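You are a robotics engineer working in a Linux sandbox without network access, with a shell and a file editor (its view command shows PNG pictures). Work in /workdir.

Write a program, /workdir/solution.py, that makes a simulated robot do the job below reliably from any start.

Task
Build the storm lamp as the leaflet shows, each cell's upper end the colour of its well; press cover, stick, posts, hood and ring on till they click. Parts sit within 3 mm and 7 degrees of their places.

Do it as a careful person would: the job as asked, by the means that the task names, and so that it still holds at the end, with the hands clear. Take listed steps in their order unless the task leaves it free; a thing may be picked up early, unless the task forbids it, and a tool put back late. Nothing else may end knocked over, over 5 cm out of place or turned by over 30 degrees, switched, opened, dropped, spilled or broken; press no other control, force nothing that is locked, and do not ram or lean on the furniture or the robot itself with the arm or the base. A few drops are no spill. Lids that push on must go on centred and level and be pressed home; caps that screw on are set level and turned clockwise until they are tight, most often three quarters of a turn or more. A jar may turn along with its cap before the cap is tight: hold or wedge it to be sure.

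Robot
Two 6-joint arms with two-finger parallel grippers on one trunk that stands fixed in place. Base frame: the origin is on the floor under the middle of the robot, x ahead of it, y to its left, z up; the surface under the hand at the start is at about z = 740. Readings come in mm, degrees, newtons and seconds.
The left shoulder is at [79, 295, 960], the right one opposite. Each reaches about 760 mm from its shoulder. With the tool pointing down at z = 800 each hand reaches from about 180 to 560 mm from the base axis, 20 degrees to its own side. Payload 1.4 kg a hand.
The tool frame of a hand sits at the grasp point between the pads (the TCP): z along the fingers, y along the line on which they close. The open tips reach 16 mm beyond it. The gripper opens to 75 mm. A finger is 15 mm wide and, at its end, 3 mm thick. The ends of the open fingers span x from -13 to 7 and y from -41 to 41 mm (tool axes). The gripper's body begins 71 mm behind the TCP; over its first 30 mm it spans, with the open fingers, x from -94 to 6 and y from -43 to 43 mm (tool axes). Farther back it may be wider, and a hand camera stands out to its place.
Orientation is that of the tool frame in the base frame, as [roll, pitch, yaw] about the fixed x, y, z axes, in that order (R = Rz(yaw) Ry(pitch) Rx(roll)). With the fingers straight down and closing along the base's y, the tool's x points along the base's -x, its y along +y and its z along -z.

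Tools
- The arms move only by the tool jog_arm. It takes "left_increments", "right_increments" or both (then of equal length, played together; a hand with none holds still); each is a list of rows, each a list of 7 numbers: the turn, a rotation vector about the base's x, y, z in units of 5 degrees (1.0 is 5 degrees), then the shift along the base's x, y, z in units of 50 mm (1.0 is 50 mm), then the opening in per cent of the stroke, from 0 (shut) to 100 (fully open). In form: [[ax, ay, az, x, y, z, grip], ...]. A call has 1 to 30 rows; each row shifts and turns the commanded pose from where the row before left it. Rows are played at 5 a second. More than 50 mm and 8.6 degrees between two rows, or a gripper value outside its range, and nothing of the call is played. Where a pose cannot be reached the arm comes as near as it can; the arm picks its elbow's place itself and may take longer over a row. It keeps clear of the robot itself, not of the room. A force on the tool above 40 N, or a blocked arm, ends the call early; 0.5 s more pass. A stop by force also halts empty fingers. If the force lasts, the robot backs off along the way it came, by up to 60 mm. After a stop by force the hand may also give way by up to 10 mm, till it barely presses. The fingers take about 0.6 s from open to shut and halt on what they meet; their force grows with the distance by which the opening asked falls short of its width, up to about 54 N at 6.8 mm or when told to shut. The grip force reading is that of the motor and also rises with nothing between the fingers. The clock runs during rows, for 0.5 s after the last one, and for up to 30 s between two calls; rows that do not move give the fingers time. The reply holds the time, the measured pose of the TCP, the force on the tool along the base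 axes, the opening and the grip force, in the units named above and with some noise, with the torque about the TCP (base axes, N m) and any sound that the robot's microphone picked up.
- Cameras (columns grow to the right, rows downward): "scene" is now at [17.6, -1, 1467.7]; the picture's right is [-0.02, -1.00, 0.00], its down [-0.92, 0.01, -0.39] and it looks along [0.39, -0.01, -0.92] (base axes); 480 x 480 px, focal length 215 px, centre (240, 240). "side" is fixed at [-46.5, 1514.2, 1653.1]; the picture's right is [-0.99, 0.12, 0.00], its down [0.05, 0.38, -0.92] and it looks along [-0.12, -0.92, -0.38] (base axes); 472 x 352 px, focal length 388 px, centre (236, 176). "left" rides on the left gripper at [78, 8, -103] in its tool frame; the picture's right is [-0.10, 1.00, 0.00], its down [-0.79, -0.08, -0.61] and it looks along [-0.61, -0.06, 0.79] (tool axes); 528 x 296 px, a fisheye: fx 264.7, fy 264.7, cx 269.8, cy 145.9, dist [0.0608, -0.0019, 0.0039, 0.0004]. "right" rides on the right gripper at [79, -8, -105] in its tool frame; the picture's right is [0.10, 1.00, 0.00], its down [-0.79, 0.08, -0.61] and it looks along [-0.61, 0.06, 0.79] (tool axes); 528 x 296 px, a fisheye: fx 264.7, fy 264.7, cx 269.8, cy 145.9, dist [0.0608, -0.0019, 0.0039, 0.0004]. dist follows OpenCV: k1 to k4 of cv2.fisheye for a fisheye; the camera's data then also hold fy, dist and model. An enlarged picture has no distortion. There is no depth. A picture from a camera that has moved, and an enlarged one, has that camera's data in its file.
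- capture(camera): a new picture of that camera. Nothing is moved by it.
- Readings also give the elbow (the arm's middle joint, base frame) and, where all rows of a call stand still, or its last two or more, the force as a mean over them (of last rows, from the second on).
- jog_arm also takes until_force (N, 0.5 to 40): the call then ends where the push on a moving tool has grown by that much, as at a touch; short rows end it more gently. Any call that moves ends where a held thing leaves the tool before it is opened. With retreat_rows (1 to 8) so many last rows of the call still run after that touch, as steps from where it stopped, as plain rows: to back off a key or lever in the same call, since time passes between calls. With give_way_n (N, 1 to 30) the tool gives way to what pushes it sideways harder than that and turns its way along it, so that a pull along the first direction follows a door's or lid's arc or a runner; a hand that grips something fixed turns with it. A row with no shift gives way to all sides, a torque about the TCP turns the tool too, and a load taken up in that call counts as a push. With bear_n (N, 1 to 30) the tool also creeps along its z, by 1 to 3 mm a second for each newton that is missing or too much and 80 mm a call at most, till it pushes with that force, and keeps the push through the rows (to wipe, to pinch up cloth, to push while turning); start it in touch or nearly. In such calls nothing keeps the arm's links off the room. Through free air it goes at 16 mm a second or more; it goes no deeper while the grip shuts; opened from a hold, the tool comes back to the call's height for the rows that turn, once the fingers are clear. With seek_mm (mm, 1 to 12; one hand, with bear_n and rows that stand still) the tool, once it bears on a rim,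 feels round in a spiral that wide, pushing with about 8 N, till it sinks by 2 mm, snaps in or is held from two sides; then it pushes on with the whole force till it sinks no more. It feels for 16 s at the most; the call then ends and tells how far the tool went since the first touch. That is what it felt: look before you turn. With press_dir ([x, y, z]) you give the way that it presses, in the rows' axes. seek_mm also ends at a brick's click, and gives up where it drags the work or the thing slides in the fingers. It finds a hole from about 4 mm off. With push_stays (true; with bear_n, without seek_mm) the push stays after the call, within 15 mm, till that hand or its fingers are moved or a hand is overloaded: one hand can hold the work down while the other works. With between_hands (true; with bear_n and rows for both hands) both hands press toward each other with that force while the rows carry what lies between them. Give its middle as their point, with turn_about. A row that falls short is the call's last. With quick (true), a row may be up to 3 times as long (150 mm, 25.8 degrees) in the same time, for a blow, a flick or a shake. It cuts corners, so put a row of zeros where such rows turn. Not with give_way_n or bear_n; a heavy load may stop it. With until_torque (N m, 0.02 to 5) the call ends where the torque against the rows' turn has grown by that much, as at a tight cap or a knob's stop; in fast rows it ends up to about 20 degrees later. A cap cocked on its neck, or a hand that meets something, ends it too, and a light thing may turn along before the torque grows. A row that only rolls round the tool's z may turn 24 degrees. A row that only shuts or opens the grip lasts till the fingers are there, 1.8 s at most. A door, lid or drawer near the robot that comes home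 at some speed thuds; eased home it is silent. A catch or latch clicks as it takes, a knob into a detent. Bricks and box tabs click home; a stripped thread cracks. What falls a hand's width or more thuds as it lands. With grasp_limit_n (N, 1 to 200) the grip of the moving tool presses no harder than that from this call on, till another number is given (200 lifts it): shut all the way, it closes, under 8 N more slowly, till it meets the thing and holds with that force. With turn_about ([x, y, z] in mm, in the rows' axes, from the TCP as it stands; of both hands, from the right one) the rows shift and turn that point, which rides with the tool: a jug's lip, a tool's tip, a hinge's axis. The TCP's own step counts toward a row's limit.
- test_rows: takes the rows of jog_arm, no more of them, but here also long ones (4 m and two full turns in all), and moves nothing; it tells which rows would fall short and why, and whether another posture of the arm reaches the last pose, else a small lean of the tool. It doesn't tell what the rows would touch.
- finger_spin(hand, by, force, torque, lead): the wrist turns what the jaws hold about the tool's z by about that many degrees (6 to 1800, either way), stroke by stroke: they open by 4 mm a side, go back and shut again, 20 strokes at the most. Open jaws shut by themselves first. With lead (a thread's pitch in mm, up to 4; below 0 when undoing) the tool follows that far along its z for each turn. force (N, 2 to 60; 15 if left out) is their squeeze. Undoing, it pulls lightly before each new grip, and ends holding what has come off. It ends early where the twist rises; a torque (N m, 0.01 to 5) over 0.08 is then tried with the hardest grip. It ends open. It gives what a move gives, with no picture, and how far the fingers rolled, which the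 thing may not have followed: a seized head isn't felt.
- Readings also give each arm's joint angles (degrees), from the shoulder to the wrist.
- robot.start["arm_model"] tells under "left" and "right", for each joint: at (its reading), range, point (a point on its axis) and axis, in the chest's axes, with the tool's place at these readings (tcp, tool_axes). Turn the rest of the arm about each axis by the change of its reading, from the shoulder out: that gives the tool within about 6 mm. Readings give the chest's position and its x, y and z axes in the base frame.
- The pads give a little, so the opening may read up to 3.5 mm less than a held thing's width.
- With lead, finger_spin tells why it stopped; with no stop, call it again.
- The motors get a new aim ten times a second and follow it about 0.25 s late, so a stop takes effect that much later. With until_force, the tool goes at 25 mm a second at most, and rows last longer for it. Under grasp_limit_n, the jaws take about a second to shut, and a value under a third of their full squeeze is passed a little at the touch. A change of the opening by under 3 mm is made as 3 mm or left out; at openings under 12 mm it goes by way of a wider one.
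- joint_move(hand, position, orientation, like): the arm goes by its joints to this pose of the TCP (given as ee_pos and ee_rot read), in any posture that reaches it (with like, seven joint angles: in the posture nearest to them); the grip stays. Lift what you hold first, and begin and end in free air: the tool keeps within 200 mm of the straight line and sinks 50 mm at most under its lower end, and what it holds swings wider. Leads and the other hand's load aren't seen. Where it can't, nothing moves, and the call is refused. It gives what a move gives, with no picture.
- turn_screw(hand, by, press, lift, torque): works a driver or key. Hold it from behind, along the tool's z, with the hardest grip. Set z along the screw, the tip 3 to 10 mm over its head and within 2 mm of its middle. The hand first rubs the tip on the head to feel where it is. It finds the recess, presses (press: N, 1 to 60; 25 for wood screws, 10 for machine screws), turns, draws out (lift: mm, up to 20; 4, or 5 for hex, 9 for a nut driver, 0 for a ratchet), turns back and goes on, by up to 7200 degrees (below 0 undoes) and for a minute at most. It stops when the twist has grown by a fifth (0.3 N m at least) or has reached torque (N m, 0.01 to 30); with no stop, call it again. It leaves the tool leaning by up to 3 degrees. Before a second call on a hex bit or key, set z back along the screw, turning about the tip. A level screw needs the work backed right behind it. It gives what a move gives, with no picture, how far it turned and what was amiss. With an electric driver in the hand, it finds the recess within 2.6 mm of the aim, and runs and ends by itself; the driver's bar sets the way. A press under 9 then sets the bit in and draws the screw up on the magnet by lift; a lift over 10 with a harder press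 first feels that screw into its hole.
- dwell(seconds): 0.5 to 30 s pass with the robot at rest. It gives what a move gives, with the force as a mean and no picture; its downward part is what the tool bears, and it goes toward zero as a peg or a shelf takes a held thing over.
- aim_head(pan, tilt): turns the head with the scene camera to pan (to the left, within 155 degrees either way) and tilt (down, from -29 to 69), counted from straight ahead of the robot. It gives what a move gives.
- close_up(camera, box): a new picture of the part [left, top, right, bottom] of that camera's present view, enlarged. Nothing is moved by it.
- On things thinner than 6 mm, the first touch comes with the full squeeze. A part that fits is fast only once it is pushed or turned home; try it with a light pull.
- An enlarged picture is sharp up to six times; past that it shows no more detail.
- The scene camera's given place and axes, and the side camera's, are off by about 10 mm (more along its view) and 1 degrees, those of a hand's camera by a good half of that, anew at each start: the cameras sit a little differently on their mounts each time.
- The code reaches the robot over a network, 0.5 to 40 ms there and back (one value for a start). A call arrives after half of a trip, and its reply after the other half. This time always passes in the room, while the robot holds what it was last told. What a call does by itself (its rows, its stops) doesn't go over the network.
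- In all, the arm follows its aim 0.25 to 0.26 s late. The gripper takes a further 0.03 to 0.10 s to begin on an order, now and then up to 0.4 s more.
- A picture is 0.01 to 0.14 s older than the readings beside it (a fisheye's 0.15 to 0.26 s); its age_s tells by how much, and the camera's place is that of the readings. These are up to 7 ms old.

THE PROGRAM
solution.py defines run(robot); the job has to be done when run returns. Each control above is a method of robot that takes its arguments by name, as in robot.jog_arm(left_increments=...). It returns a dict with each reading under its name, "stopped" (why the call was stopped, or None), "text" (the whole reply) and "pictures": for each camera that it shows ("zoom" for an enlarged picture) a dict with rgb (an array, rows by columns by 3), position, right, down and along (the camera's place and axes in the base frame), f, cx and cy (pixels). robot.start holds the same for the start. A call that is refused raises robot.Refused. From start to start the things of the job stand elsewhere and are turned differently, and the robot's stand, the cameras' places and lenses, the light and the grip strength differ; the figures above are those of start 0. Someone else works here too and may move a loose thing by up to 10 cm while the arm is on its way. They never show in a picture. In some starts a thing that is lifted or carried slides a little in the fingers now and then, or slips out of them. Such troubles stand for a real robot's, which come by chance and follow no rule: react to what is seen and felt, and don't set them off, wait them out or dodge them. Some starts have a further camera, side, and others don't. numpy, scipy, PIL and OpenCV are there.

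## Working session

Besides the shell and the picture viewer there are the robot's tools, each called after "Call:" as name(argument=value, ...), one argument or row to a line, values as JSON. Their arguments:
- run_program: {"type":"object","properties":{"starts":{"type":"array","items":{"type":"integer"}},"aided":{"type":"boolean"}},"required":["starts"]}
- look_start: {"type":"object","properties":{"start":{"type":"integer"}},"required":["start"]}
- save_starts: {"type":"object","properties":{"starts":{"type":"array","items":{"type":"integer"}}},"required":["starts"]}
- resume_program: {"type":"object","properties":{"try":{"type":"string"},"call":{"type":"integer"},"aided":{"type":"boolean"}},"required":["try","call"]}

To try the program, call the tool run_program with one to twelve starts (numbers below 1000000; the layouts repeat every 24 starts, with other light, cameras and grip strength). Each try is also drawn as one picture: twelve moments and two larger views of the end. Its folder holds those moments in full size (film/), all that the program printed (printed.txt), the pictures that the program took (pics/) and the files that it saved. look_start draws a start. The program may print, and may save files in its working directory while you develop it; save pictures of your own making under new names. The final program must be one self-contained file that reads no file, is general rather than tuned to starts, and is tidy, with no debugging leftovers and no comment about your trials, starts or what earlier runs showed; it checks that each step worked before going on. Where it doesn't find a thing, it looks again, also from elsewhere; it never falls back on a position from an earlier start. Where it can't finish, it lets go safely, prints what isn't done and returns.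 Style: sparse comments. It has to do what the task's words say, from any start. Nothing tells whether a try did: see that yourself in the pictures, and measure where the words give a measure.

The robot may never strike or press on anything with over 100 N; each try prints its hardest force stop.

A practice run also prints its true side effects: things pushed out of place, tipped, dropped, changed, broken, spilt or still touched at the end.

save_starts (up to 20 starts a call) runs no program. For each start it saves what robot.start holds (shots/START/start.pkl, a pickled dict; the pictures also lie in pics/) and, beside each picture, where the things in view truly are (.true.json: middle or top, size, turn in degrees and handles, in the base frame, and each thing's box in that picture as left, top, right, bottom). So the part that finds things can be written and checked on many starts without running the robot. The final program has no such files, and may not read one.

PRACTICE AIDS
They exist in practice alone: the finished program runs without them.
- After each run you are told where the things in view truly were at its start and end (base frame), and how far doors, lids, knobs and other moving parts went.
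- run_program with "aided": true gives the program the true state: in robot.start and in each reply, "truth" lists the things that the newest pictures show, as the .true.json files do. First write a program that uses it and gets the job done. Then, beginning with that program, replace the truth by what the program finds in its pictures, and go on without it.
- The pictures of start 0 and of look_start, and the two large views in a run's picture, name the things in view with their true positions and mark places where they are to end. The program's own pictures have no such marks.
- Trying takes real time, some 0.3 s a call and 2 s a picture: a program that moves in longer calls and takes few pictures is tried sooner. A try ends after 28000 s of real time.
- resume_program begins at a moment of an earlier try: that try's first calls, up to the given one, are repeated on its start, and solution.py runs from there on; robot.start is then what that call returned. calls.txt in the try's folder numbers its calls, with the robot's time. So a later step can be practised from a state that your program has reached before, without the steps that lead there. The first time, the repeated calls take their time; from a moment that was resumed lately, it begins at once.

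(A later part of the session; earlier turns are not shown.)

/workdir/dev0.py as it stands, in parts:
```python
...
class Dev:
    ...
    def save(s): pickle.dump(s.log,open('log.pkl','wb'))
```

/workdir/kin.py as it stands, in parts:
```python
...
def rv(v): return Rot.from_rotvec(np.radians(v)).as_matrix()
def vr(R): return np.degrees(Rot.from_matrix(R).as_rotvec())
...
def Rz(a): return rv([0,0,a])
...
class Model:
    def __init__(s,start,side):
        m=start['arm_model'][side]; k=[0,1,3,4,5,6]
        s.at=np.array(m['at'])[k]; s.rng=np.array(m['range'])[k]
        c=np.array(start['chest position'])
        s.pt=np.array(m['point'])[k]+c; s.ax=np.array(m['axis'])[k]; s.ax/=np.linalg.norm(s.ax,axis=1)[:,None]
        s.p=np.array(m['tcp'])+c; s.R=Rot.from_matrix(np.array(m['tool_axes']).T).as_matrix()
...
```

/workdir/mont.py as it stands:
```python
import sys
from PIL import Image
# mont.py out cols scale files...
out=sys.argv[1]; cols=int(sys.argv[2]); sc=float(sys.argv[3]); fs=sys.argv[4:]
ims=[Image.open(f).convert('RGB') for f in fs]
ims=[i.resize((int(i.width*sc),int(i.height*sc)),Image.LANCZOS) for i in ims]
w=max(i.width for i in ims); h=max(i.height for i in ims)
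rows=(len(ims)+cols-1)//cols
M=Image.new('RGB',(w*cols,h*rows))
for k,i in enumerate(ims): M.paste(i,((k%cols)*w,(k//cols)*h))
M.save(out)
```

Call:
run_program(
  starts=[0],
  aided=true,
)

```text
start 0: the program ran to its end; ended at 132 s after 127 calls; force stops 0; side effects: none; picture: runs/007_start0/film.png
truly, at the start (base frame, mm): lamp base middle [274.0, 5.0, 757.0], turned 101.0 degrees; lamp cell middle [433.0, -7.0, 765.0], turned -90.0 degrees; lamp cell middle [361.0, 38.0, 765.0], turned 112.0 degrees; lamp cell middle [215.0, 120.0, 770.0], turned 90.0 degrees; lamp cell middle [280.0, 120.0, 770.0], turned 90.0 degrees; reflector middle [318.0, -307.0, 753.0], turned 77.0 degrees; clear globe middle [406.0, -291.0, 784.0], turned -83.0 degrees; cell cover middle [221.0, -185.0, 770.0], turned -137.0 degrees; light stick middle [415.0, 200.0, 781.0], turned -90.0 degrees; guard post middle [350.0, 200.0, 798.0], turned -90.0 degrees; guard post middle [350.0, 120.0, 798.0], turned -90.0 degrees; lamp hood middle [391.0, -139.0, 756.0], turned -43.0 degrees; carrying ring middle [230.0, 290.0, 748.0], turned 51.0 degrees; lamp parts board middle [315.0, 160.0, 749.0], turned -90.0 degrees; cross divider middle [314.0, 485.0, 782.0], turned -90.0 degrees; cross divider middle [262.0, 485.0, 782.0], turned -90.0 degrees
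truly, at the end (base frame, mm): lamp base middle [274.0, 5.0, 757.0], turned 101.0 degrees; lamp cell middle [433.0, -7.0, 765.0], turned -90.0 degrees; lamp cell middle [361.0, 38.0, 765.0], turned 112.0 degrees; lamp cell middle [215.0, 120.0, 770.0], turned 90.0 degrees; lamp cell middle [280.0, 120.0, 770.0], turned 90.0 degrees; reflector middle [318.0, -307.0, 753.0], turned 77.0 degrees; clear globe middle [406.0, -291.0, 784.0], turned -83.0 degrees; cell cover middle [249.0, -102.0, 770.0], turned -132.0 degrees; light stick middle [415.0, 200.0, 781.0], turned -90.0 degrees; guard post middle [350.0, 200.0, 798.0], turned -90.0 degrees; guard post middle [350.0, 120.0, 798.0], turned -90.0 degrees; lamp hood middle [391.0, -139.0, 756.0], turned -43.0 degrees; carrying ring middle [230.0, 290.0, 748.0], turned 51.0 degrees; cross divider middle [262.0, 485.0, 782.0], turned -90.0 degrees; cross divider middle [210.0, 485.0, 782.0], turned -90.0 degrees; cross divider middle [314.0, 485.0, 782.0], turned -90.0 degrees
left [249.49 400.51 930.  ] err [-12.89 -27.61  -4.2 ] [8.43 0.87 8.24] [-2.9, -2.3, -2.6] None ['left hand out of reach, approached as far as the arm can: row 5 (row 5: joint 6 at its end (1 is at the shoulder); short by 13.0 mm and 4.0 degrees)']
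```

```bash
cd /workdir; R=$(ls -d runs/* | tail -1); ls $R/pics/*zoom.png | wc -l; python3 mont.py pics/a.png 4 0.85 $(ls $R/pics/*zoom.png | head -12);  python3 mont.py pics/b.png 4 0.85 $(ls $R/pics/*zoom.png | tail -n +14)
```

```text
25
```

View /workdir/pics/a.png

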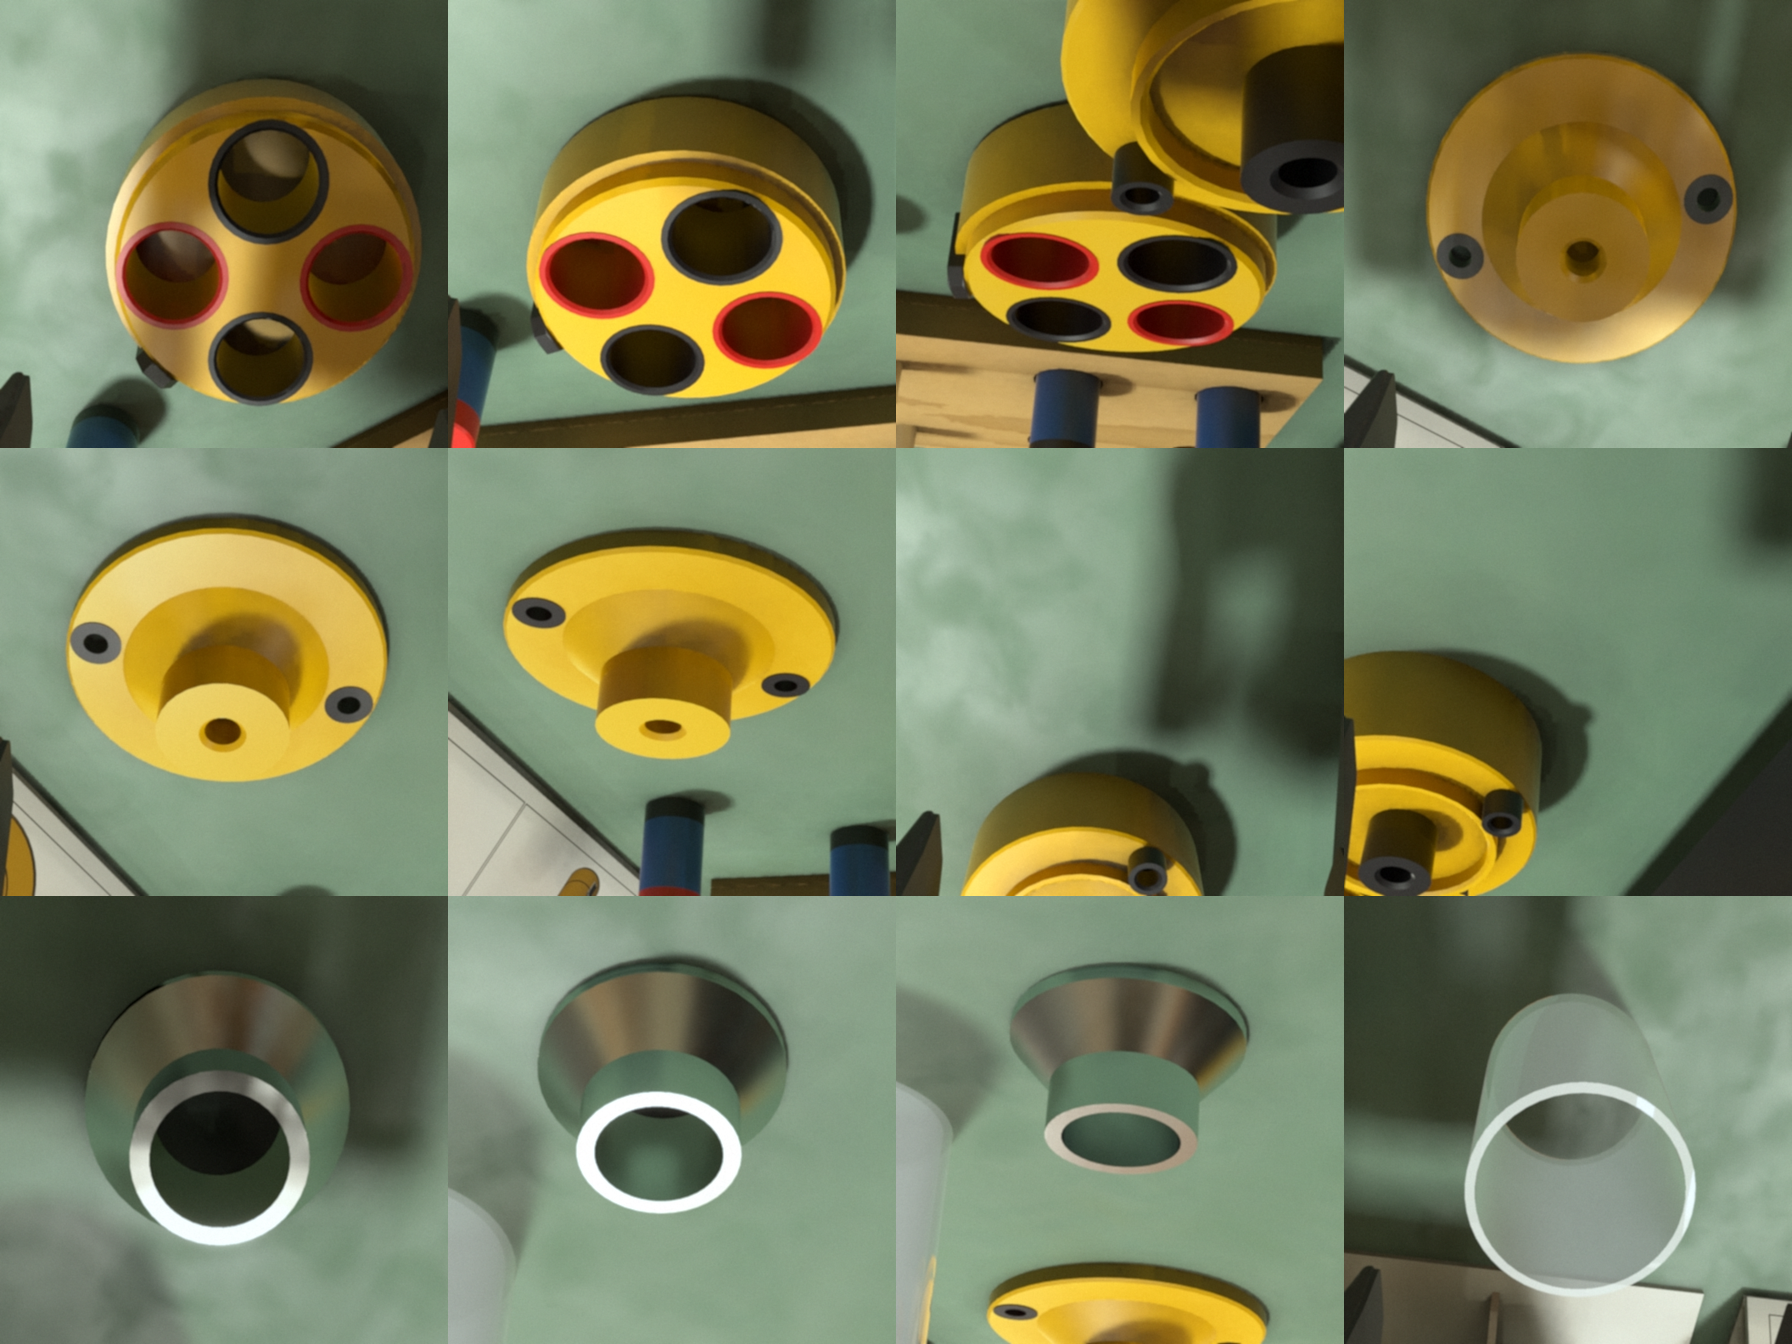

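View /workdir/pics/b.png

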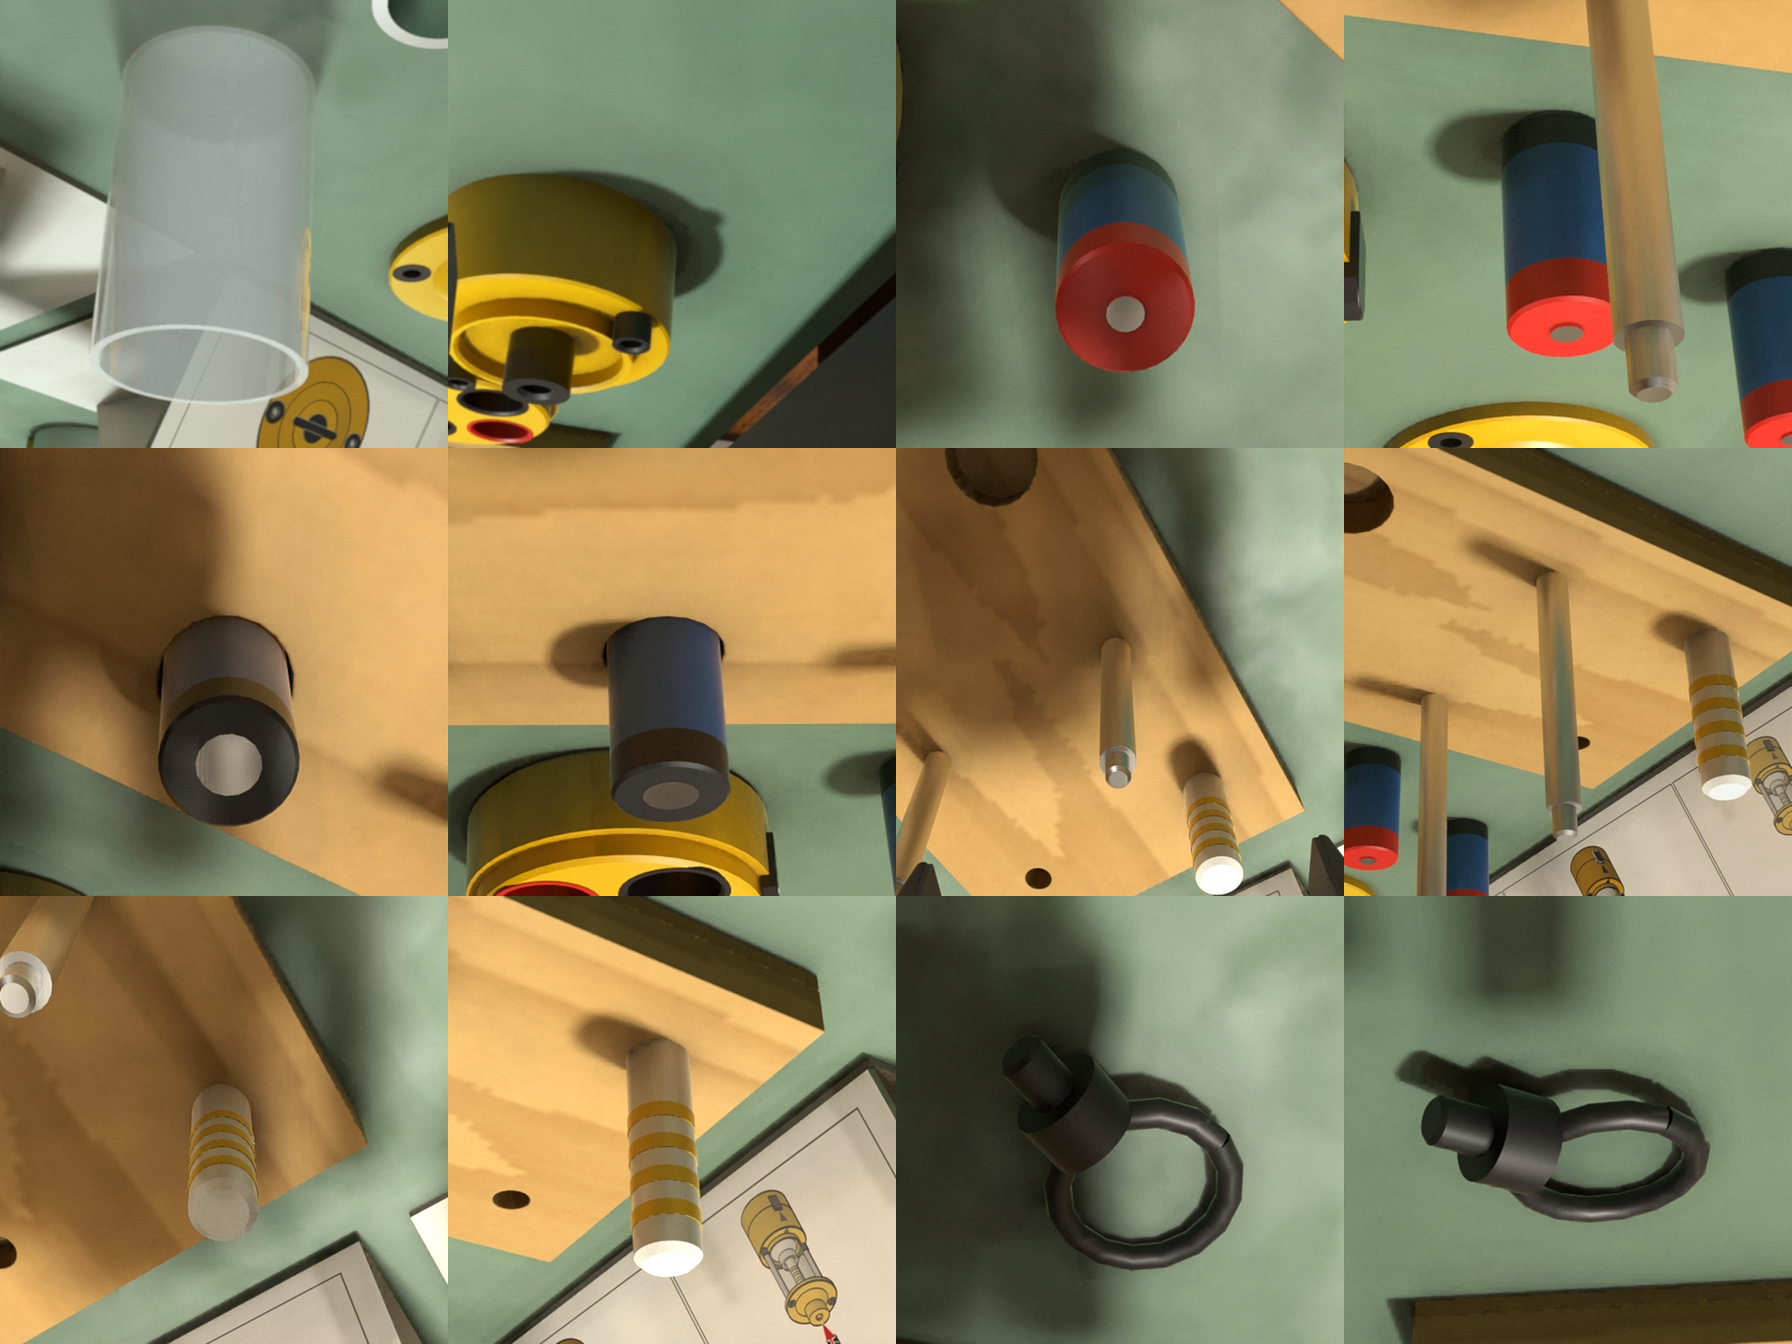

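```bash
cd /workdir
cat > fit0.py <<'E'
import numpy as np, cv2
from kin import *
def T_(R=None,p=None):
    T=np.eye(4)
    if R is not None: T[:3,:3]=R
    if p is not None: T[:3,3]=p
    return T
def inv(T): return T_(T[:3,:3].T,-T[:3,:3].T@T[:3,3])
def app(T,P): return np.asarray(P,float)@T[:3,:3].T+T[:3,3]
class Pic:
    def __init__(s,d):
        s.rgb=d['rgb']; s.f=d['f']; s.c=np.array([d['cx'],d['cy']]); s.dist=d.get('dist')
        s.T=T_(Rot.from_matrix(np.array([d['right'],d['down'],d['along']]).T).as_matrix(),d['position'])
        s.h,s.w=s.rgb.shape[:2]
        s.img=cv2.GaussianBlur(np.sqrt(s.rgb.astype(np.float32)+8)*16,(0,0),.7)
    def px(s,P):
        if s.dist is None: return s.c-.5+s.f*P[...,:2]/np.maximum(P[...,2:],1e-3)
        r=np.hypot(P[...,0],P[...,1])+1e-9; t=np.arctan2(r,P[...,2]); k=s.dist; t2=t*t
        return s.c-.5+(s.f*t*(1+t2*(k[0]+t2*(k[1]+t2*(k[2]+t2*k[3]))))/r)[...,None]*P[...,:2]
def samples(M,c,step):
    P=[];Tn=[]
    for (x,y),prof in M['solids']:
        o=np.array([x,y,0.])
        for v in prof:
            if v[0]>0 and len(v)==2:
                n=max(8,int(2*np.pi*v[0]/step)); a=(np.arange(n)+.5)*2*np.pi/n
                P.append(o+np.c_[v[0]*np.cos(a),v[0]*np.sin(a),np.full(n,v[1])]); Tn.append(np.c_[-np.sin(a),np.cos(a),0*a])
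        rho=np.hypot(*(c-o)[:2]); ph=np.arctan2(c[1]-y,c[0]-x)
        for (r0,z0,*_),(r1,z1,*_) in zip(prof,prof[1:]):
            if z1-z0<2.5: continue
            k=(r0+(r1-r0)/(z1-z0)*(c[2]-z0))/rho
            if abs(k)>=1: continue
            n=max(1,int((z1-z0)/step)); t=(np.arange(n)[:,None]+.5)/n
            for a in (ph+np.arccos(k),ph-np.arccos(k)):
                A=o+[r0*np.cos(a),r0*np.sin(a),z0];B=o+[r1*np.cos(a),r1*np.sin(a),z1]
                P.append(A+t*(B-A)); Tn.append(np.tile((B-A)/np.linalg.norm(B-A),(n,1)))
    for A,B in M.get('lines',()):
        A=np.array(A,float);B=np.array(B,float);L=np.linalg.norm(B-A)
        n=max(1,int(L/step)); t=(np.arange(n)[:,None]+.5)/n
        P.append(A+t*(B-A)); Tn.append(np.tile((B-A)/L,(n,1)))
    return np.vstack(P),np.vstack(Tn)
def hidden(M,P,c):
    S=np.array([(x,y,a[0],a[1],b[0],b[1]) for (x,y),prof in M['solids'] for a,b in zip(prof,prof[1:])],float)
    x,y,r0,z0,r1,z1=S.T
    D=c-P; D/=np.linalg.norm(D,axis=1)[:,None]
    px=P[:,:1]-x; py=P[:,1:2]-y; pz=P[:,2:]-z0; dx,dy,dz=D[:,:1],D[:,1:2],D[:,2:]
    flat=z1==z0; h=np.where(flat,1,z1-z0); k=(r1-r0)/h
    with np.errstate(all='ignore'):
        t=-pz/dz; r=np.hypot(px+t*dx,py+t*dy)
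        hit=flat&(t>.8)&(r>np.minimum(r0,r1))&(r<np.maximum(r0,r1)-.1)
        e=r0-.08+k*pz; a=dx*dx+dy*dy-(k*dz)**2; b=px*dx+py*dy-e*k*dz; q=np.sqrt(b*b-a*(px*px+py*py-e*e))
        for t in ((-b+q)/a,(-b-q)/a):
            s=(pz+t*dz)/h; hit|=~flat&(t>.8)&(s>0)&(s<1)
    return hit.any(1)
def visible(M,T,pic,px_step=6):
    c=inv(T)[:3,3]; P,Tn=samples(M,c,px_step*T[2,3]/pic.f)
    ok=~hidden(M,P,c); u=pic.px(app(T,P)); ok&=(u>2).all(1)&(u<[pic.w-3,pic.h-3]).all(1)
    return ok,P,Tn
def normals(pic,T,P,Tn):
    u=pic.px(app(T,P)); t=pic.px(app(T,P+.1*Tn))-u; t/=np.linalg.norm(t,axis=1)[:,None]+1e-9
    return u,np.c_[-t[:,1],t[:,0]]
def profile(pic,u,n,L):
    s=np.arange(-L-1,L+1.01,.5); t=np.c_[n[:,1],-n[:,0]]; I=0
    for k in (-1.5,0,1.5):
        q=(u[:,None]+k*t[:,None]+s[None,:,None]*n[:,None]).astype(np.float32)
        I=I+cv2.remap(pic.img,q[...,0],q[...,1],cv2.INTER_LINEAR,borderMode=cv2.BORDER_REPLICATE)/3
    g=np.linalg.norm(I[:,2:]-I[:,:-2],axis=2)
    return s[1:-1],g
def edges(pic,u,n,L):
    s,g=profile(pic,u,n,L)
    m=g[:,1:-1]; pk=(m>g[:,:-2])&(m>=g[:,2:])&(m>2.5)
    off=s[1:-1]+.25*(g[:,:-2]-g[:,2:])/np.minimum(g[:,:-2]+g[:,2:]-2*m,-1e-6)
    w=pk*m/(m+8)*np.exp(-.5*(off/(.6*L))**2)
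    j=w.argmax(1); i=np.arange(len(u))
    return np.where(pk[i,j],off[i,j],0),(pk*m/(m+8))[i,j]
def bump(T,d): return T@T_(rv(d[3:]),d[:3])
def fit(pic,M,T,Ls=(20,14,10,7,5,4,3,3,2,2),prior=(30,30,30,5,5,10)):
    for L in Ls:
        ok,P,Tn=visible(M,T,pic); P=P[ok];Tn=Tn[ok]
        u,n=normals(pic,T,P,Tn); r,w=edges(pic,u,n,L)
        J=np.stack([((pic.px(app(bump(T,e*.01),P))-u)*n).sum(1)*100 for e in np.eye(6)],1)
        d=np.zeros(6)
        for _ in range(6):
            W=w/(1+((r-J@d)/(.3*L))**2)**2
            d=np.linalg.solve(J.T@(W[:,None]*J)+np.diag((2*L)**2/np.array(prior,float)**2),J.T@(W*r))
        T=bump(T,d)
    return T,(w*(np.abs(r-J@d)<1)).mean()
def search(pic,M,T,rad=120,yaws=(0,),scales=(1,)):
    k=2; im=cv2.resize(pic.img,None,fx=1/k,fy=1/k,interpolation=cv2.INTER_AREA)
    gx=cv2.Sobel(im,-1,1,0)/8; gy=cv2.Sobel(im,-1,0,1)/8; R=rad//k; maps=[]
    for a in np.arange(8)*np.pi/8:
        g=np.linalg.norm(gx*np.cos(a)+gy*np.sin(a),axis=2); o=np.linalg.norm(gy*np.cos(a)-gx*np.sin(a),axis=2)
        g=np.maximum(g-o,0); maps.append(np.pad(cv2.GaussianBlur(g/(g+5),(0,0),1),R+1))
    best=(-1,)
    for ya in yaws:
      for sc in scales:
        T1=T@T_(Rz(ya)); T1[:3,3]*=sc
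        ok,P,Tn=visible(M,T1,pic,8); u,n=normals(pic,T1,P[ok],Tn[ok])
        b=np.round(np.arctan2(n[:,1],n[:,0])/(np.pi/8)).astype(int)%8; S=np.zeros((2*R+1,2*R+1),np.float32)
        for (x,y),j in zip(np.round((u-.5)/k).astype(int)+1,b): S+=maps[j][y:y+2*R+1,x:x+2*R+1]
        S/=len(u); y,x=np.unravel_index(S.argmax(),S.shape)
        if S.max()>best[0]:
            p=T1[:3,3]; p2=p+np.r_[(x-R)*k,(y-R)*k,0]*p[2]/pic.f
            a=np.cross(p,p2)/np.linalg.norm(p)/np.linalg.norm(p2)
            best=(S.max(),T_(rv(np.degrees(a)))@T1)
    return best[1]
def draw(pic,M,T,z=2):
    im=cv2.resize(pic.rgb,None,fx=z,fy=z,interpolation=cv2.INTER_CUBIC)
    ok,P,Tn=visible(M,T,pic,7)
    for u in (pic.px(app(T,P[ok]))+.5)*z-.5: cv2.circle(im,tuple(np.round(u*16).astype(int)),20,(255,0,255),-1,cv2.LINE_AA,4)
    return im
def bundle(build,par,free,views,Ls=(6,5,4,3,3,2,2,2)):
    par=dict(par); Ts=[v[1] for v in views]
    for L in Ls:
        rows=[];rs=[];ws=[];N=len(free)+6*len(views)
        for i,(pic,_) in enumerate(views):
            T=Ts[i]; M=build(par); c=inv(T)[:3,3]; step=5*T[2,3]/pic.f
            ok,P,Tn=visible(M,T,pic,5); u,n=normals(pic,T,P[ok],Tn[ok]); r,w=edges(pic,u,n,L)
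            J=np.zeros((len(u),N))
            for j,k in enumerate(free):
                for e in (1e-4,-1e-4):
                    P2,_=samples(build({**par,k:par[k]+e}),c,step)
                    if len(P2)==len(P): J[:,j]=((pic.px(app(T,P2[ok]))-u)*n).sum(1)/e; break
            for j,e in enumerate(np.eye(6)): J[:,len(free)+6*i+j]=((pic.px(app(bump(T,e*.01),P[ok]))-u)*n).sum(1)*100
            rows.append(J);rs.append(r);ws.append(w)
        J=np.vstack(rows);r=np.concatenate(rs);w=np.concatenate(ws);d=np.zeros(N)
        for _ in range(6):
            W=w/(1+((r-J@d)/(.3*L))**2)**2
            d=np.linalg.solve(J.T@(W[:,None]*J)+np.eye(N)*.5,J.T@(W*r))
        for j,k in enumerate(free): par[k]+=d[j]
        Ts=[bump(T,d[len(free)+6*i:][:6]) for i,T in enumerate(Ts)]
    return par,Ts,(np.abs(r-J@d)[w>0]<.7).mean()
E
cat > g1.py <<'E'
import pickle
from fit0 import *
from PIL import Image
np.set_printoptions(precision=2,suppress=True,linewidth=150)
log=pickle.load(open('runs/007_start0/log.pkl','rb'))
def pics(name): return [Pic(l[3]) for l in log if l[0]==name and l[2]=='zoom']
def show(build,par,views,Ts,z=1.5):
    Image.fromarray(np.hstack([draw(v[0],build(par),T,z) for v,T in zip(views,Ts)])).save('pics/a.png')
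def report(views,Ts,W):
    for (pic,_),T in zip(views,Ts):
        C=W@inv(T); print('cam true-read',C[:3,3]-pic.T[:3,3],vr(C[:3,:3]@pic.T[:3,:3].T))
def base(p):
    S=[((0,0),[(0,0),(46,0),(46,p['zs']),(p['r2'],p['zs']),(p['r2'],p['zt']),(0,p['zt'])])]
    for x in (1,-1):
        for y in (1,-1): S.append(((x*p['w'],y*p['w']),[(p['ro'],p['zt'],0),(p['ro'],p['zt']+.2),(p['ri'],p['zt']+.2)]))
    return dict(solids=S)
if __name__=='__main__':
    par=dict(zs=26,r2=42,zt=33.8,w=17.8,ro=16,ri=14.5)
    W=T_(Rz(101),[274,5,740]); V=[]
    for pic in pics('base'):
        T=search(pic,base(par),inv(pic.T)@W,yaws=(-4,0,4),scales=(.94,.97,1,1.03,1.06))
        T,q=fit(pic,base(par),T,Ls=(10,7,5,4,3,3)); V.append((pic,T)); print(q)
    par,Ts,q=bundle(base,par,list(par),V); print({k:round(float(v),2) for k,v in par.items()},q)
    report(V,Ts,W); show(base,par,V,Ts,1.2)
E
time python3 g1.py
```

```text
0.24462017
0.3137002
0.30219576
{'zs': 25.3, 'r2': 42.64, 'zt': 32.55, 'w': 17.87, 'ro': 16.16, 'ri': 14.43} 0.5454192546583851
cam true-read [10.6  -2.28  4.68] [-3.18  0.71  2.53]
cam true-read [17.55 -6.63  4.74] [-2.42  0.87  4.53]
cam true-read [18.75 -1.01  0.04] [-1.09 -0.02  4.48]
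real	0m2.011s
user	0m2.239s
sys	0m0.141s
```

View /workdir/pics/a.png

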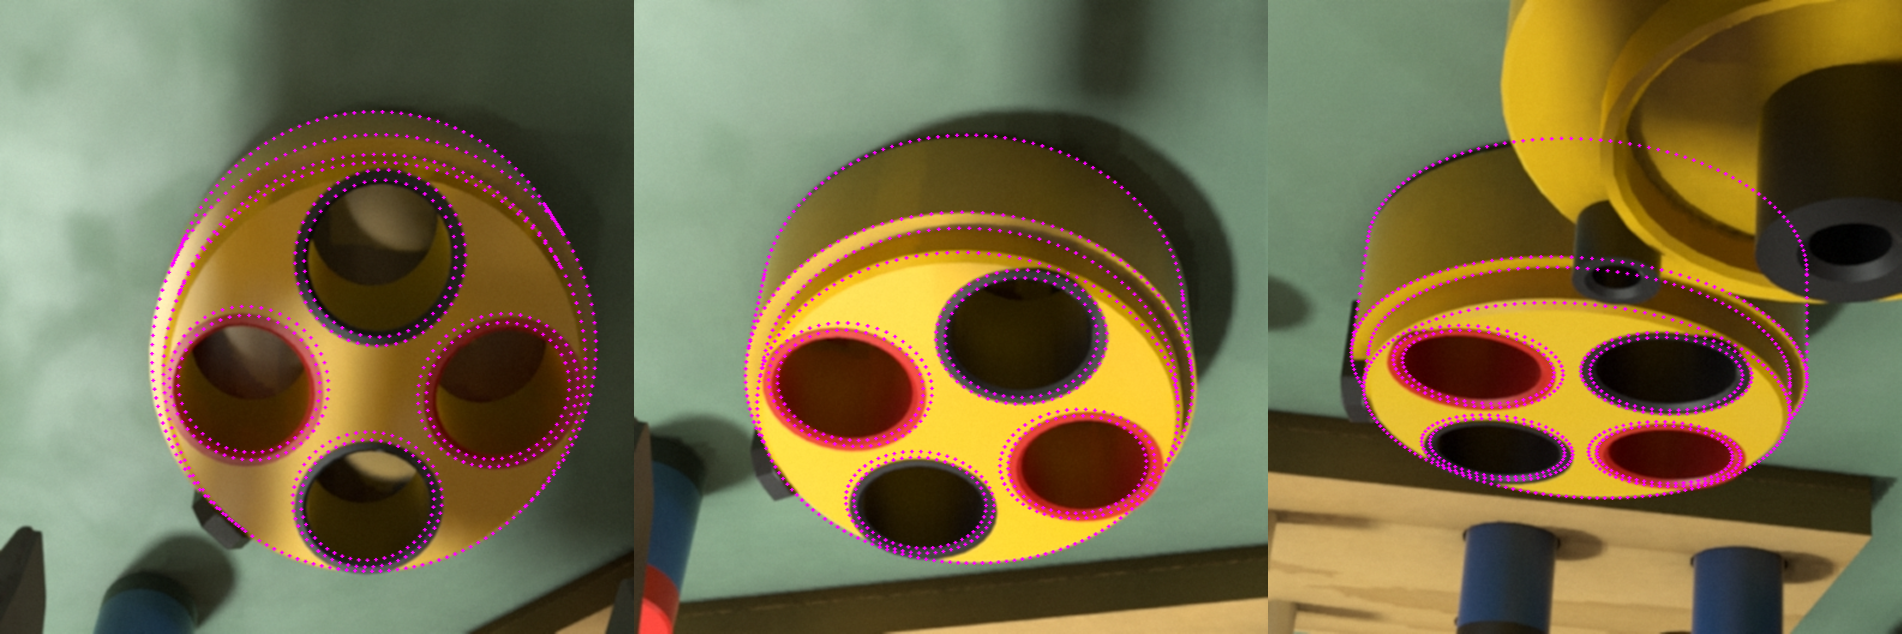

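```bash
cd /workdir; cat > g2.py <<'E'
from g1 import *
import sys
def hood(p):
    S=[((0,0),[(0,0),(p['R'],0),(p['R'],p['z1']),(p['rc'],p['z1']),(p['rk'],p['z2']),(p['rk'],32),(p['rh'],32),(p['rb'],p['zb']),(p['rb'],20,0)])]
    for x in (1,-1): S.append(((x*p['w'],0),[(p['ro'],p['z1'],0),(p['ro'],p['z1']+.2),(p['ri'],p['z1']+.2)]))
    return dict(solids=S)
def refl(p):
    return dict(solids=[((0,0),[(0,0),(p['R'],0),(p['R'],p['z1']),(p['rk'],p['z2']),(p['rk'],26),(p['ri'],26),(p['ri'],0,0)])])
def run(name,build,par,W,free=None,yaws=(0,),Ls=(10,7,5,4,3,3)):
    V=[]
    for pic in pics(name):
        T=search(pic,build(par),inv(pic.T)@W,yaws=yaws,scales=(.94,.97,1,1.03,1.06))
        T,q=fit(pic,build(par),T,Ls=Ls); V.append((pic,T))
    par,Ts,q=bundle(build,par,free or list(par),V,Ls=(9,7,6,5,4,3,3,2,2,2)); print(name,{k:round(float(v),2) for k,v in par.items()},q)
    report(V,Ts,W); return np.hstack([draw(v[0],build(par),T,1.1) for v,T in zip(V,Ts)])
if __name__=='__main__':
    a=run('base',base,dict(zs=26,r2=42.5,zt=33,w=19,ro=15.6,ri=14),T_(Rz(101),[275,5,740]),yaws=(-4,0,4))
    b=run('hood',hood,dict(R=48,z1=6,rc=30,rk=18,z2=16,rh=6.5,rb=5,zb=30,w=40,ro=7.5,ri=3.5),T_(Rz(-43),[391,-139,740]),free='z1 rc rk z2 rh rb zb w ro ri'.split(),yaws=(-4,0,4))
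    c=run('refl',refl,dict(R=24.5,z1=2,rk=15,z2=13,ri=12),T_(None,[318,-307,740]),free='z1 rk z2 ri'.split())
    Image.fromarray(np.vstack([a,b,c])).save('pics/a.png')
E
time python3 g2.py
```

```text
base {'zs': 25.3, 'r2': 42.7, 'zt': 31.76, 'w': 18.72, 'ro': 16.19, 'ri': 14.1} 0.5457282649604818
cam true-read [  8.77 -10.81  -0.74] [-0.91  0.24  1.91]
cam true-read [18.31 -4.78  6.32] [-3.    0.95  4.44]
cam true-read [19.15  0.69  1.54] [-1.59 -0.07  4.38]
hood {'R': 48.0, 'z1': 4.96, 'rc': 31.09, 'rk': 19.03, 'z2': 16.19, 'rh': 6.65, 'rb': 5.11, 'zb': 30.45, 'w': 39.9, 'ro': 7.5, 'ri': 3.46} 0.7541152263374485
cam true-read [ 8.4  -6.53  5.31] [-0.6   2.03  2.93]
cam true-read [11.88 -6.36  2.23] [-0.81  0.94  4.01]
cam true-read [15.94 -4.16  1.55] [-0.49  0.21  4.28]
refl {'R': 24.5, 'z1': 1.9, 'rk': 15.25, 'z2': 14.61, 'ri': 11.78} 0.765
cam true-read [11.32  2.14 -5.39] [0.18 2.37 0.13]
cam true-read [  7.71  10.3  -10.12] [0.57 0.3  0.47]
cam true-read [ 7.69 16.9  -7.86] [ 0.94 -1.08  0.04]
real	0m4.318s
user	0m5.092s
sys	0m0.124s
```

View /workdir/pics/a.png

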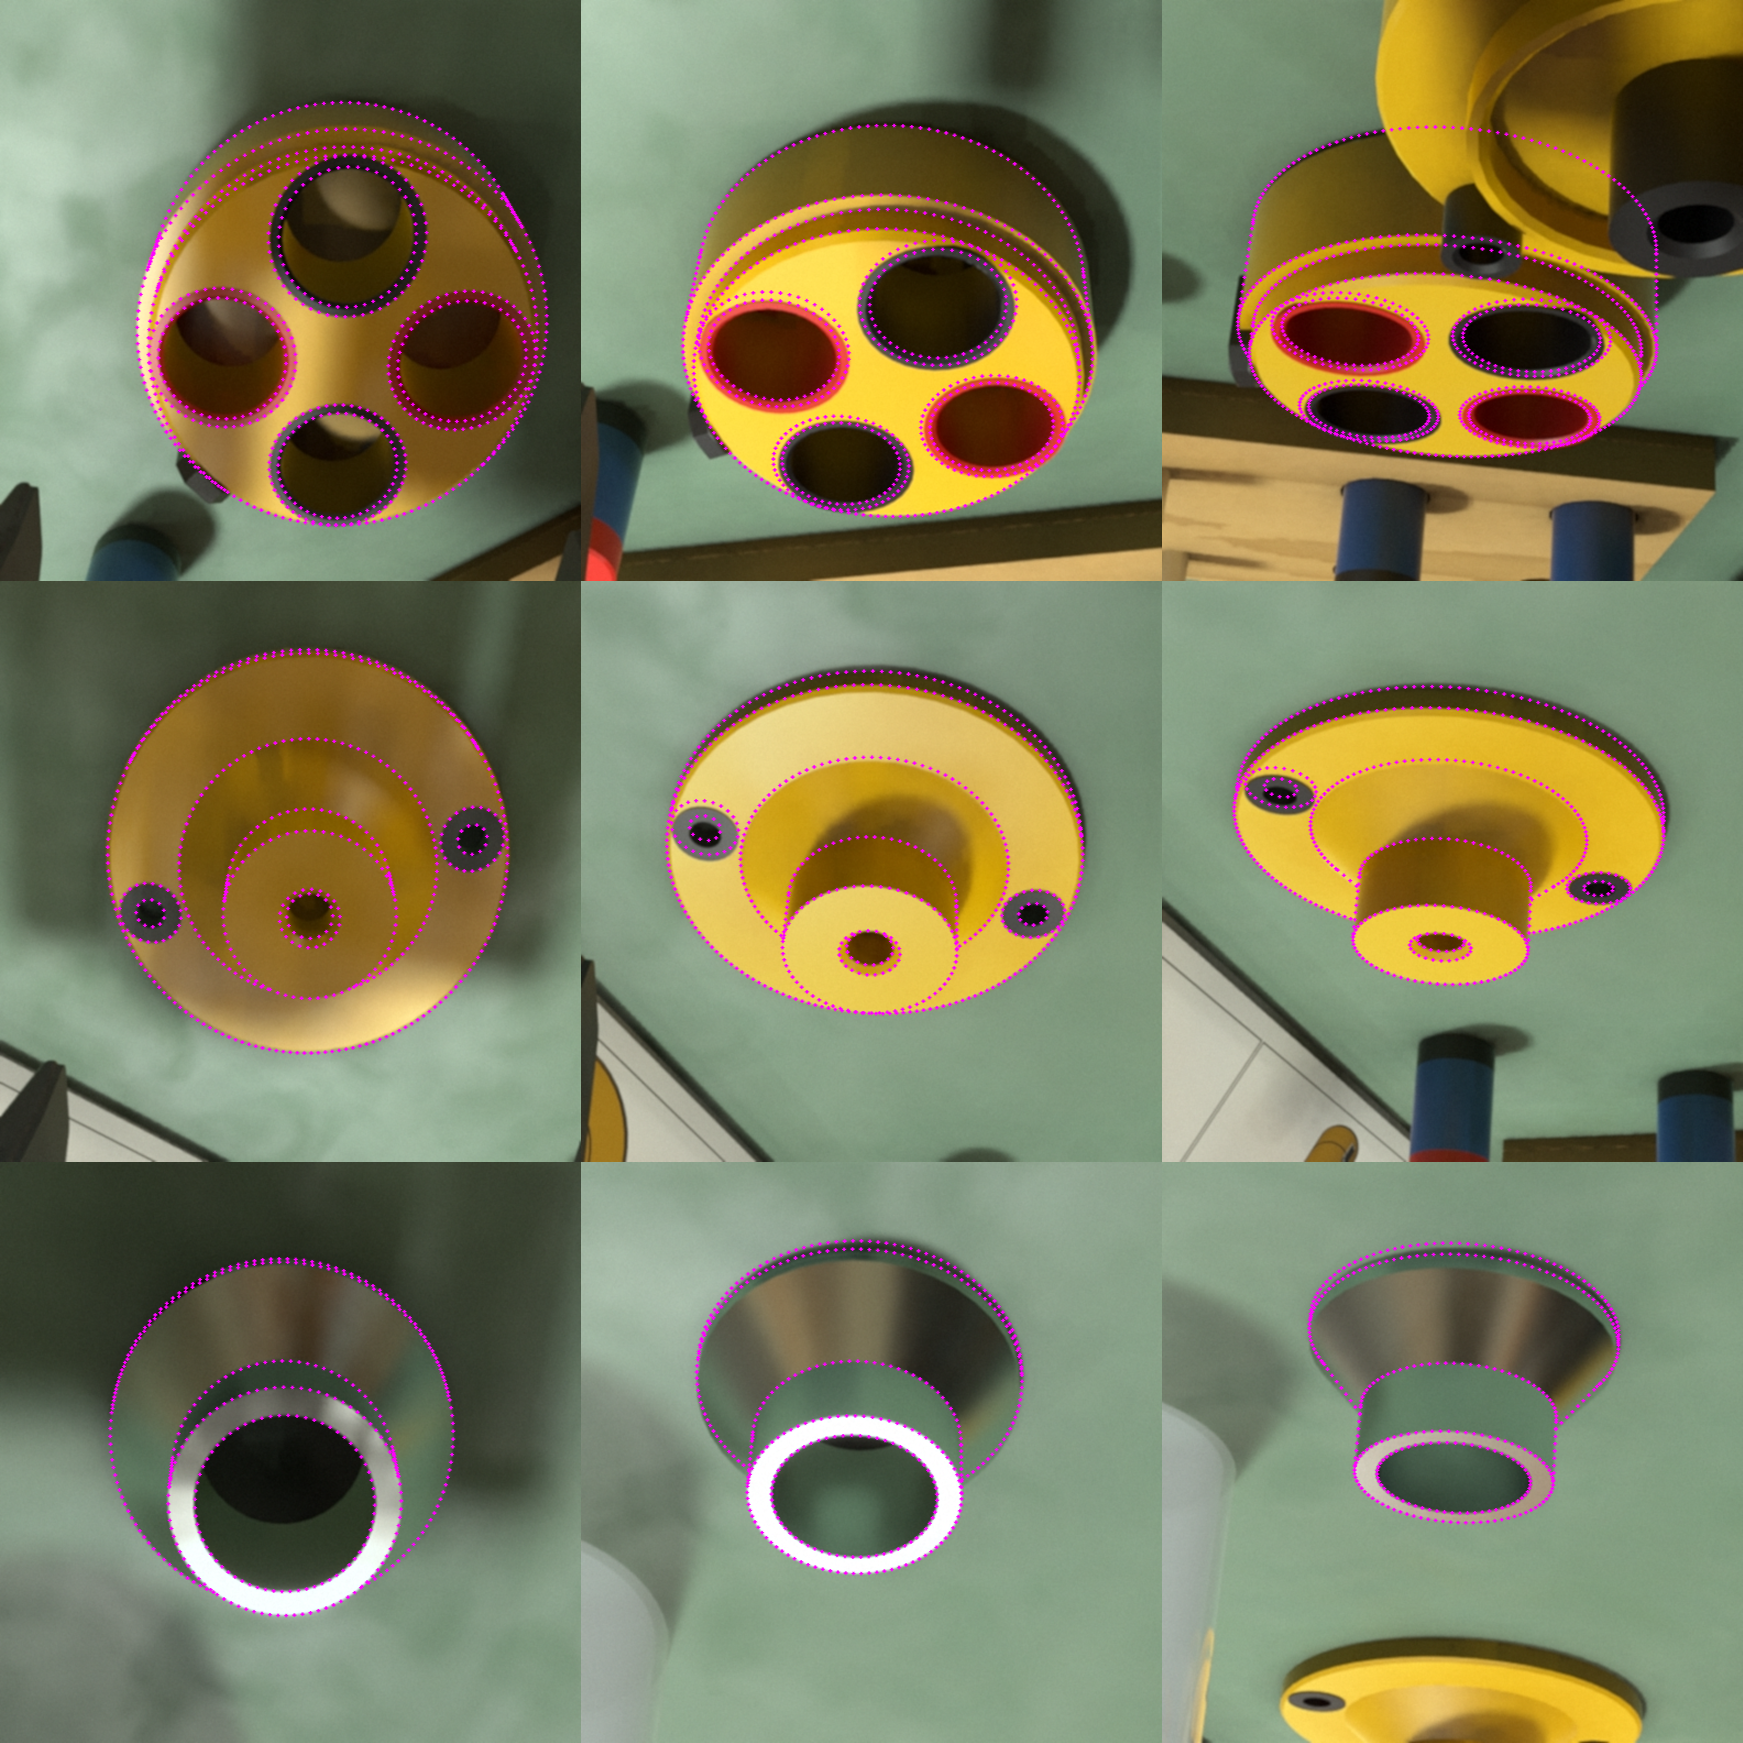

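```bash
cd /workdir; python3 mont.py pics/a.png 4 0.85 $(for i in 1 2 3 4 5 6 7 8 9 10; do echo shots/$i/pics/000_left.png shots/$i/pics/000_right.png; done)
```

```text
(no output)
```

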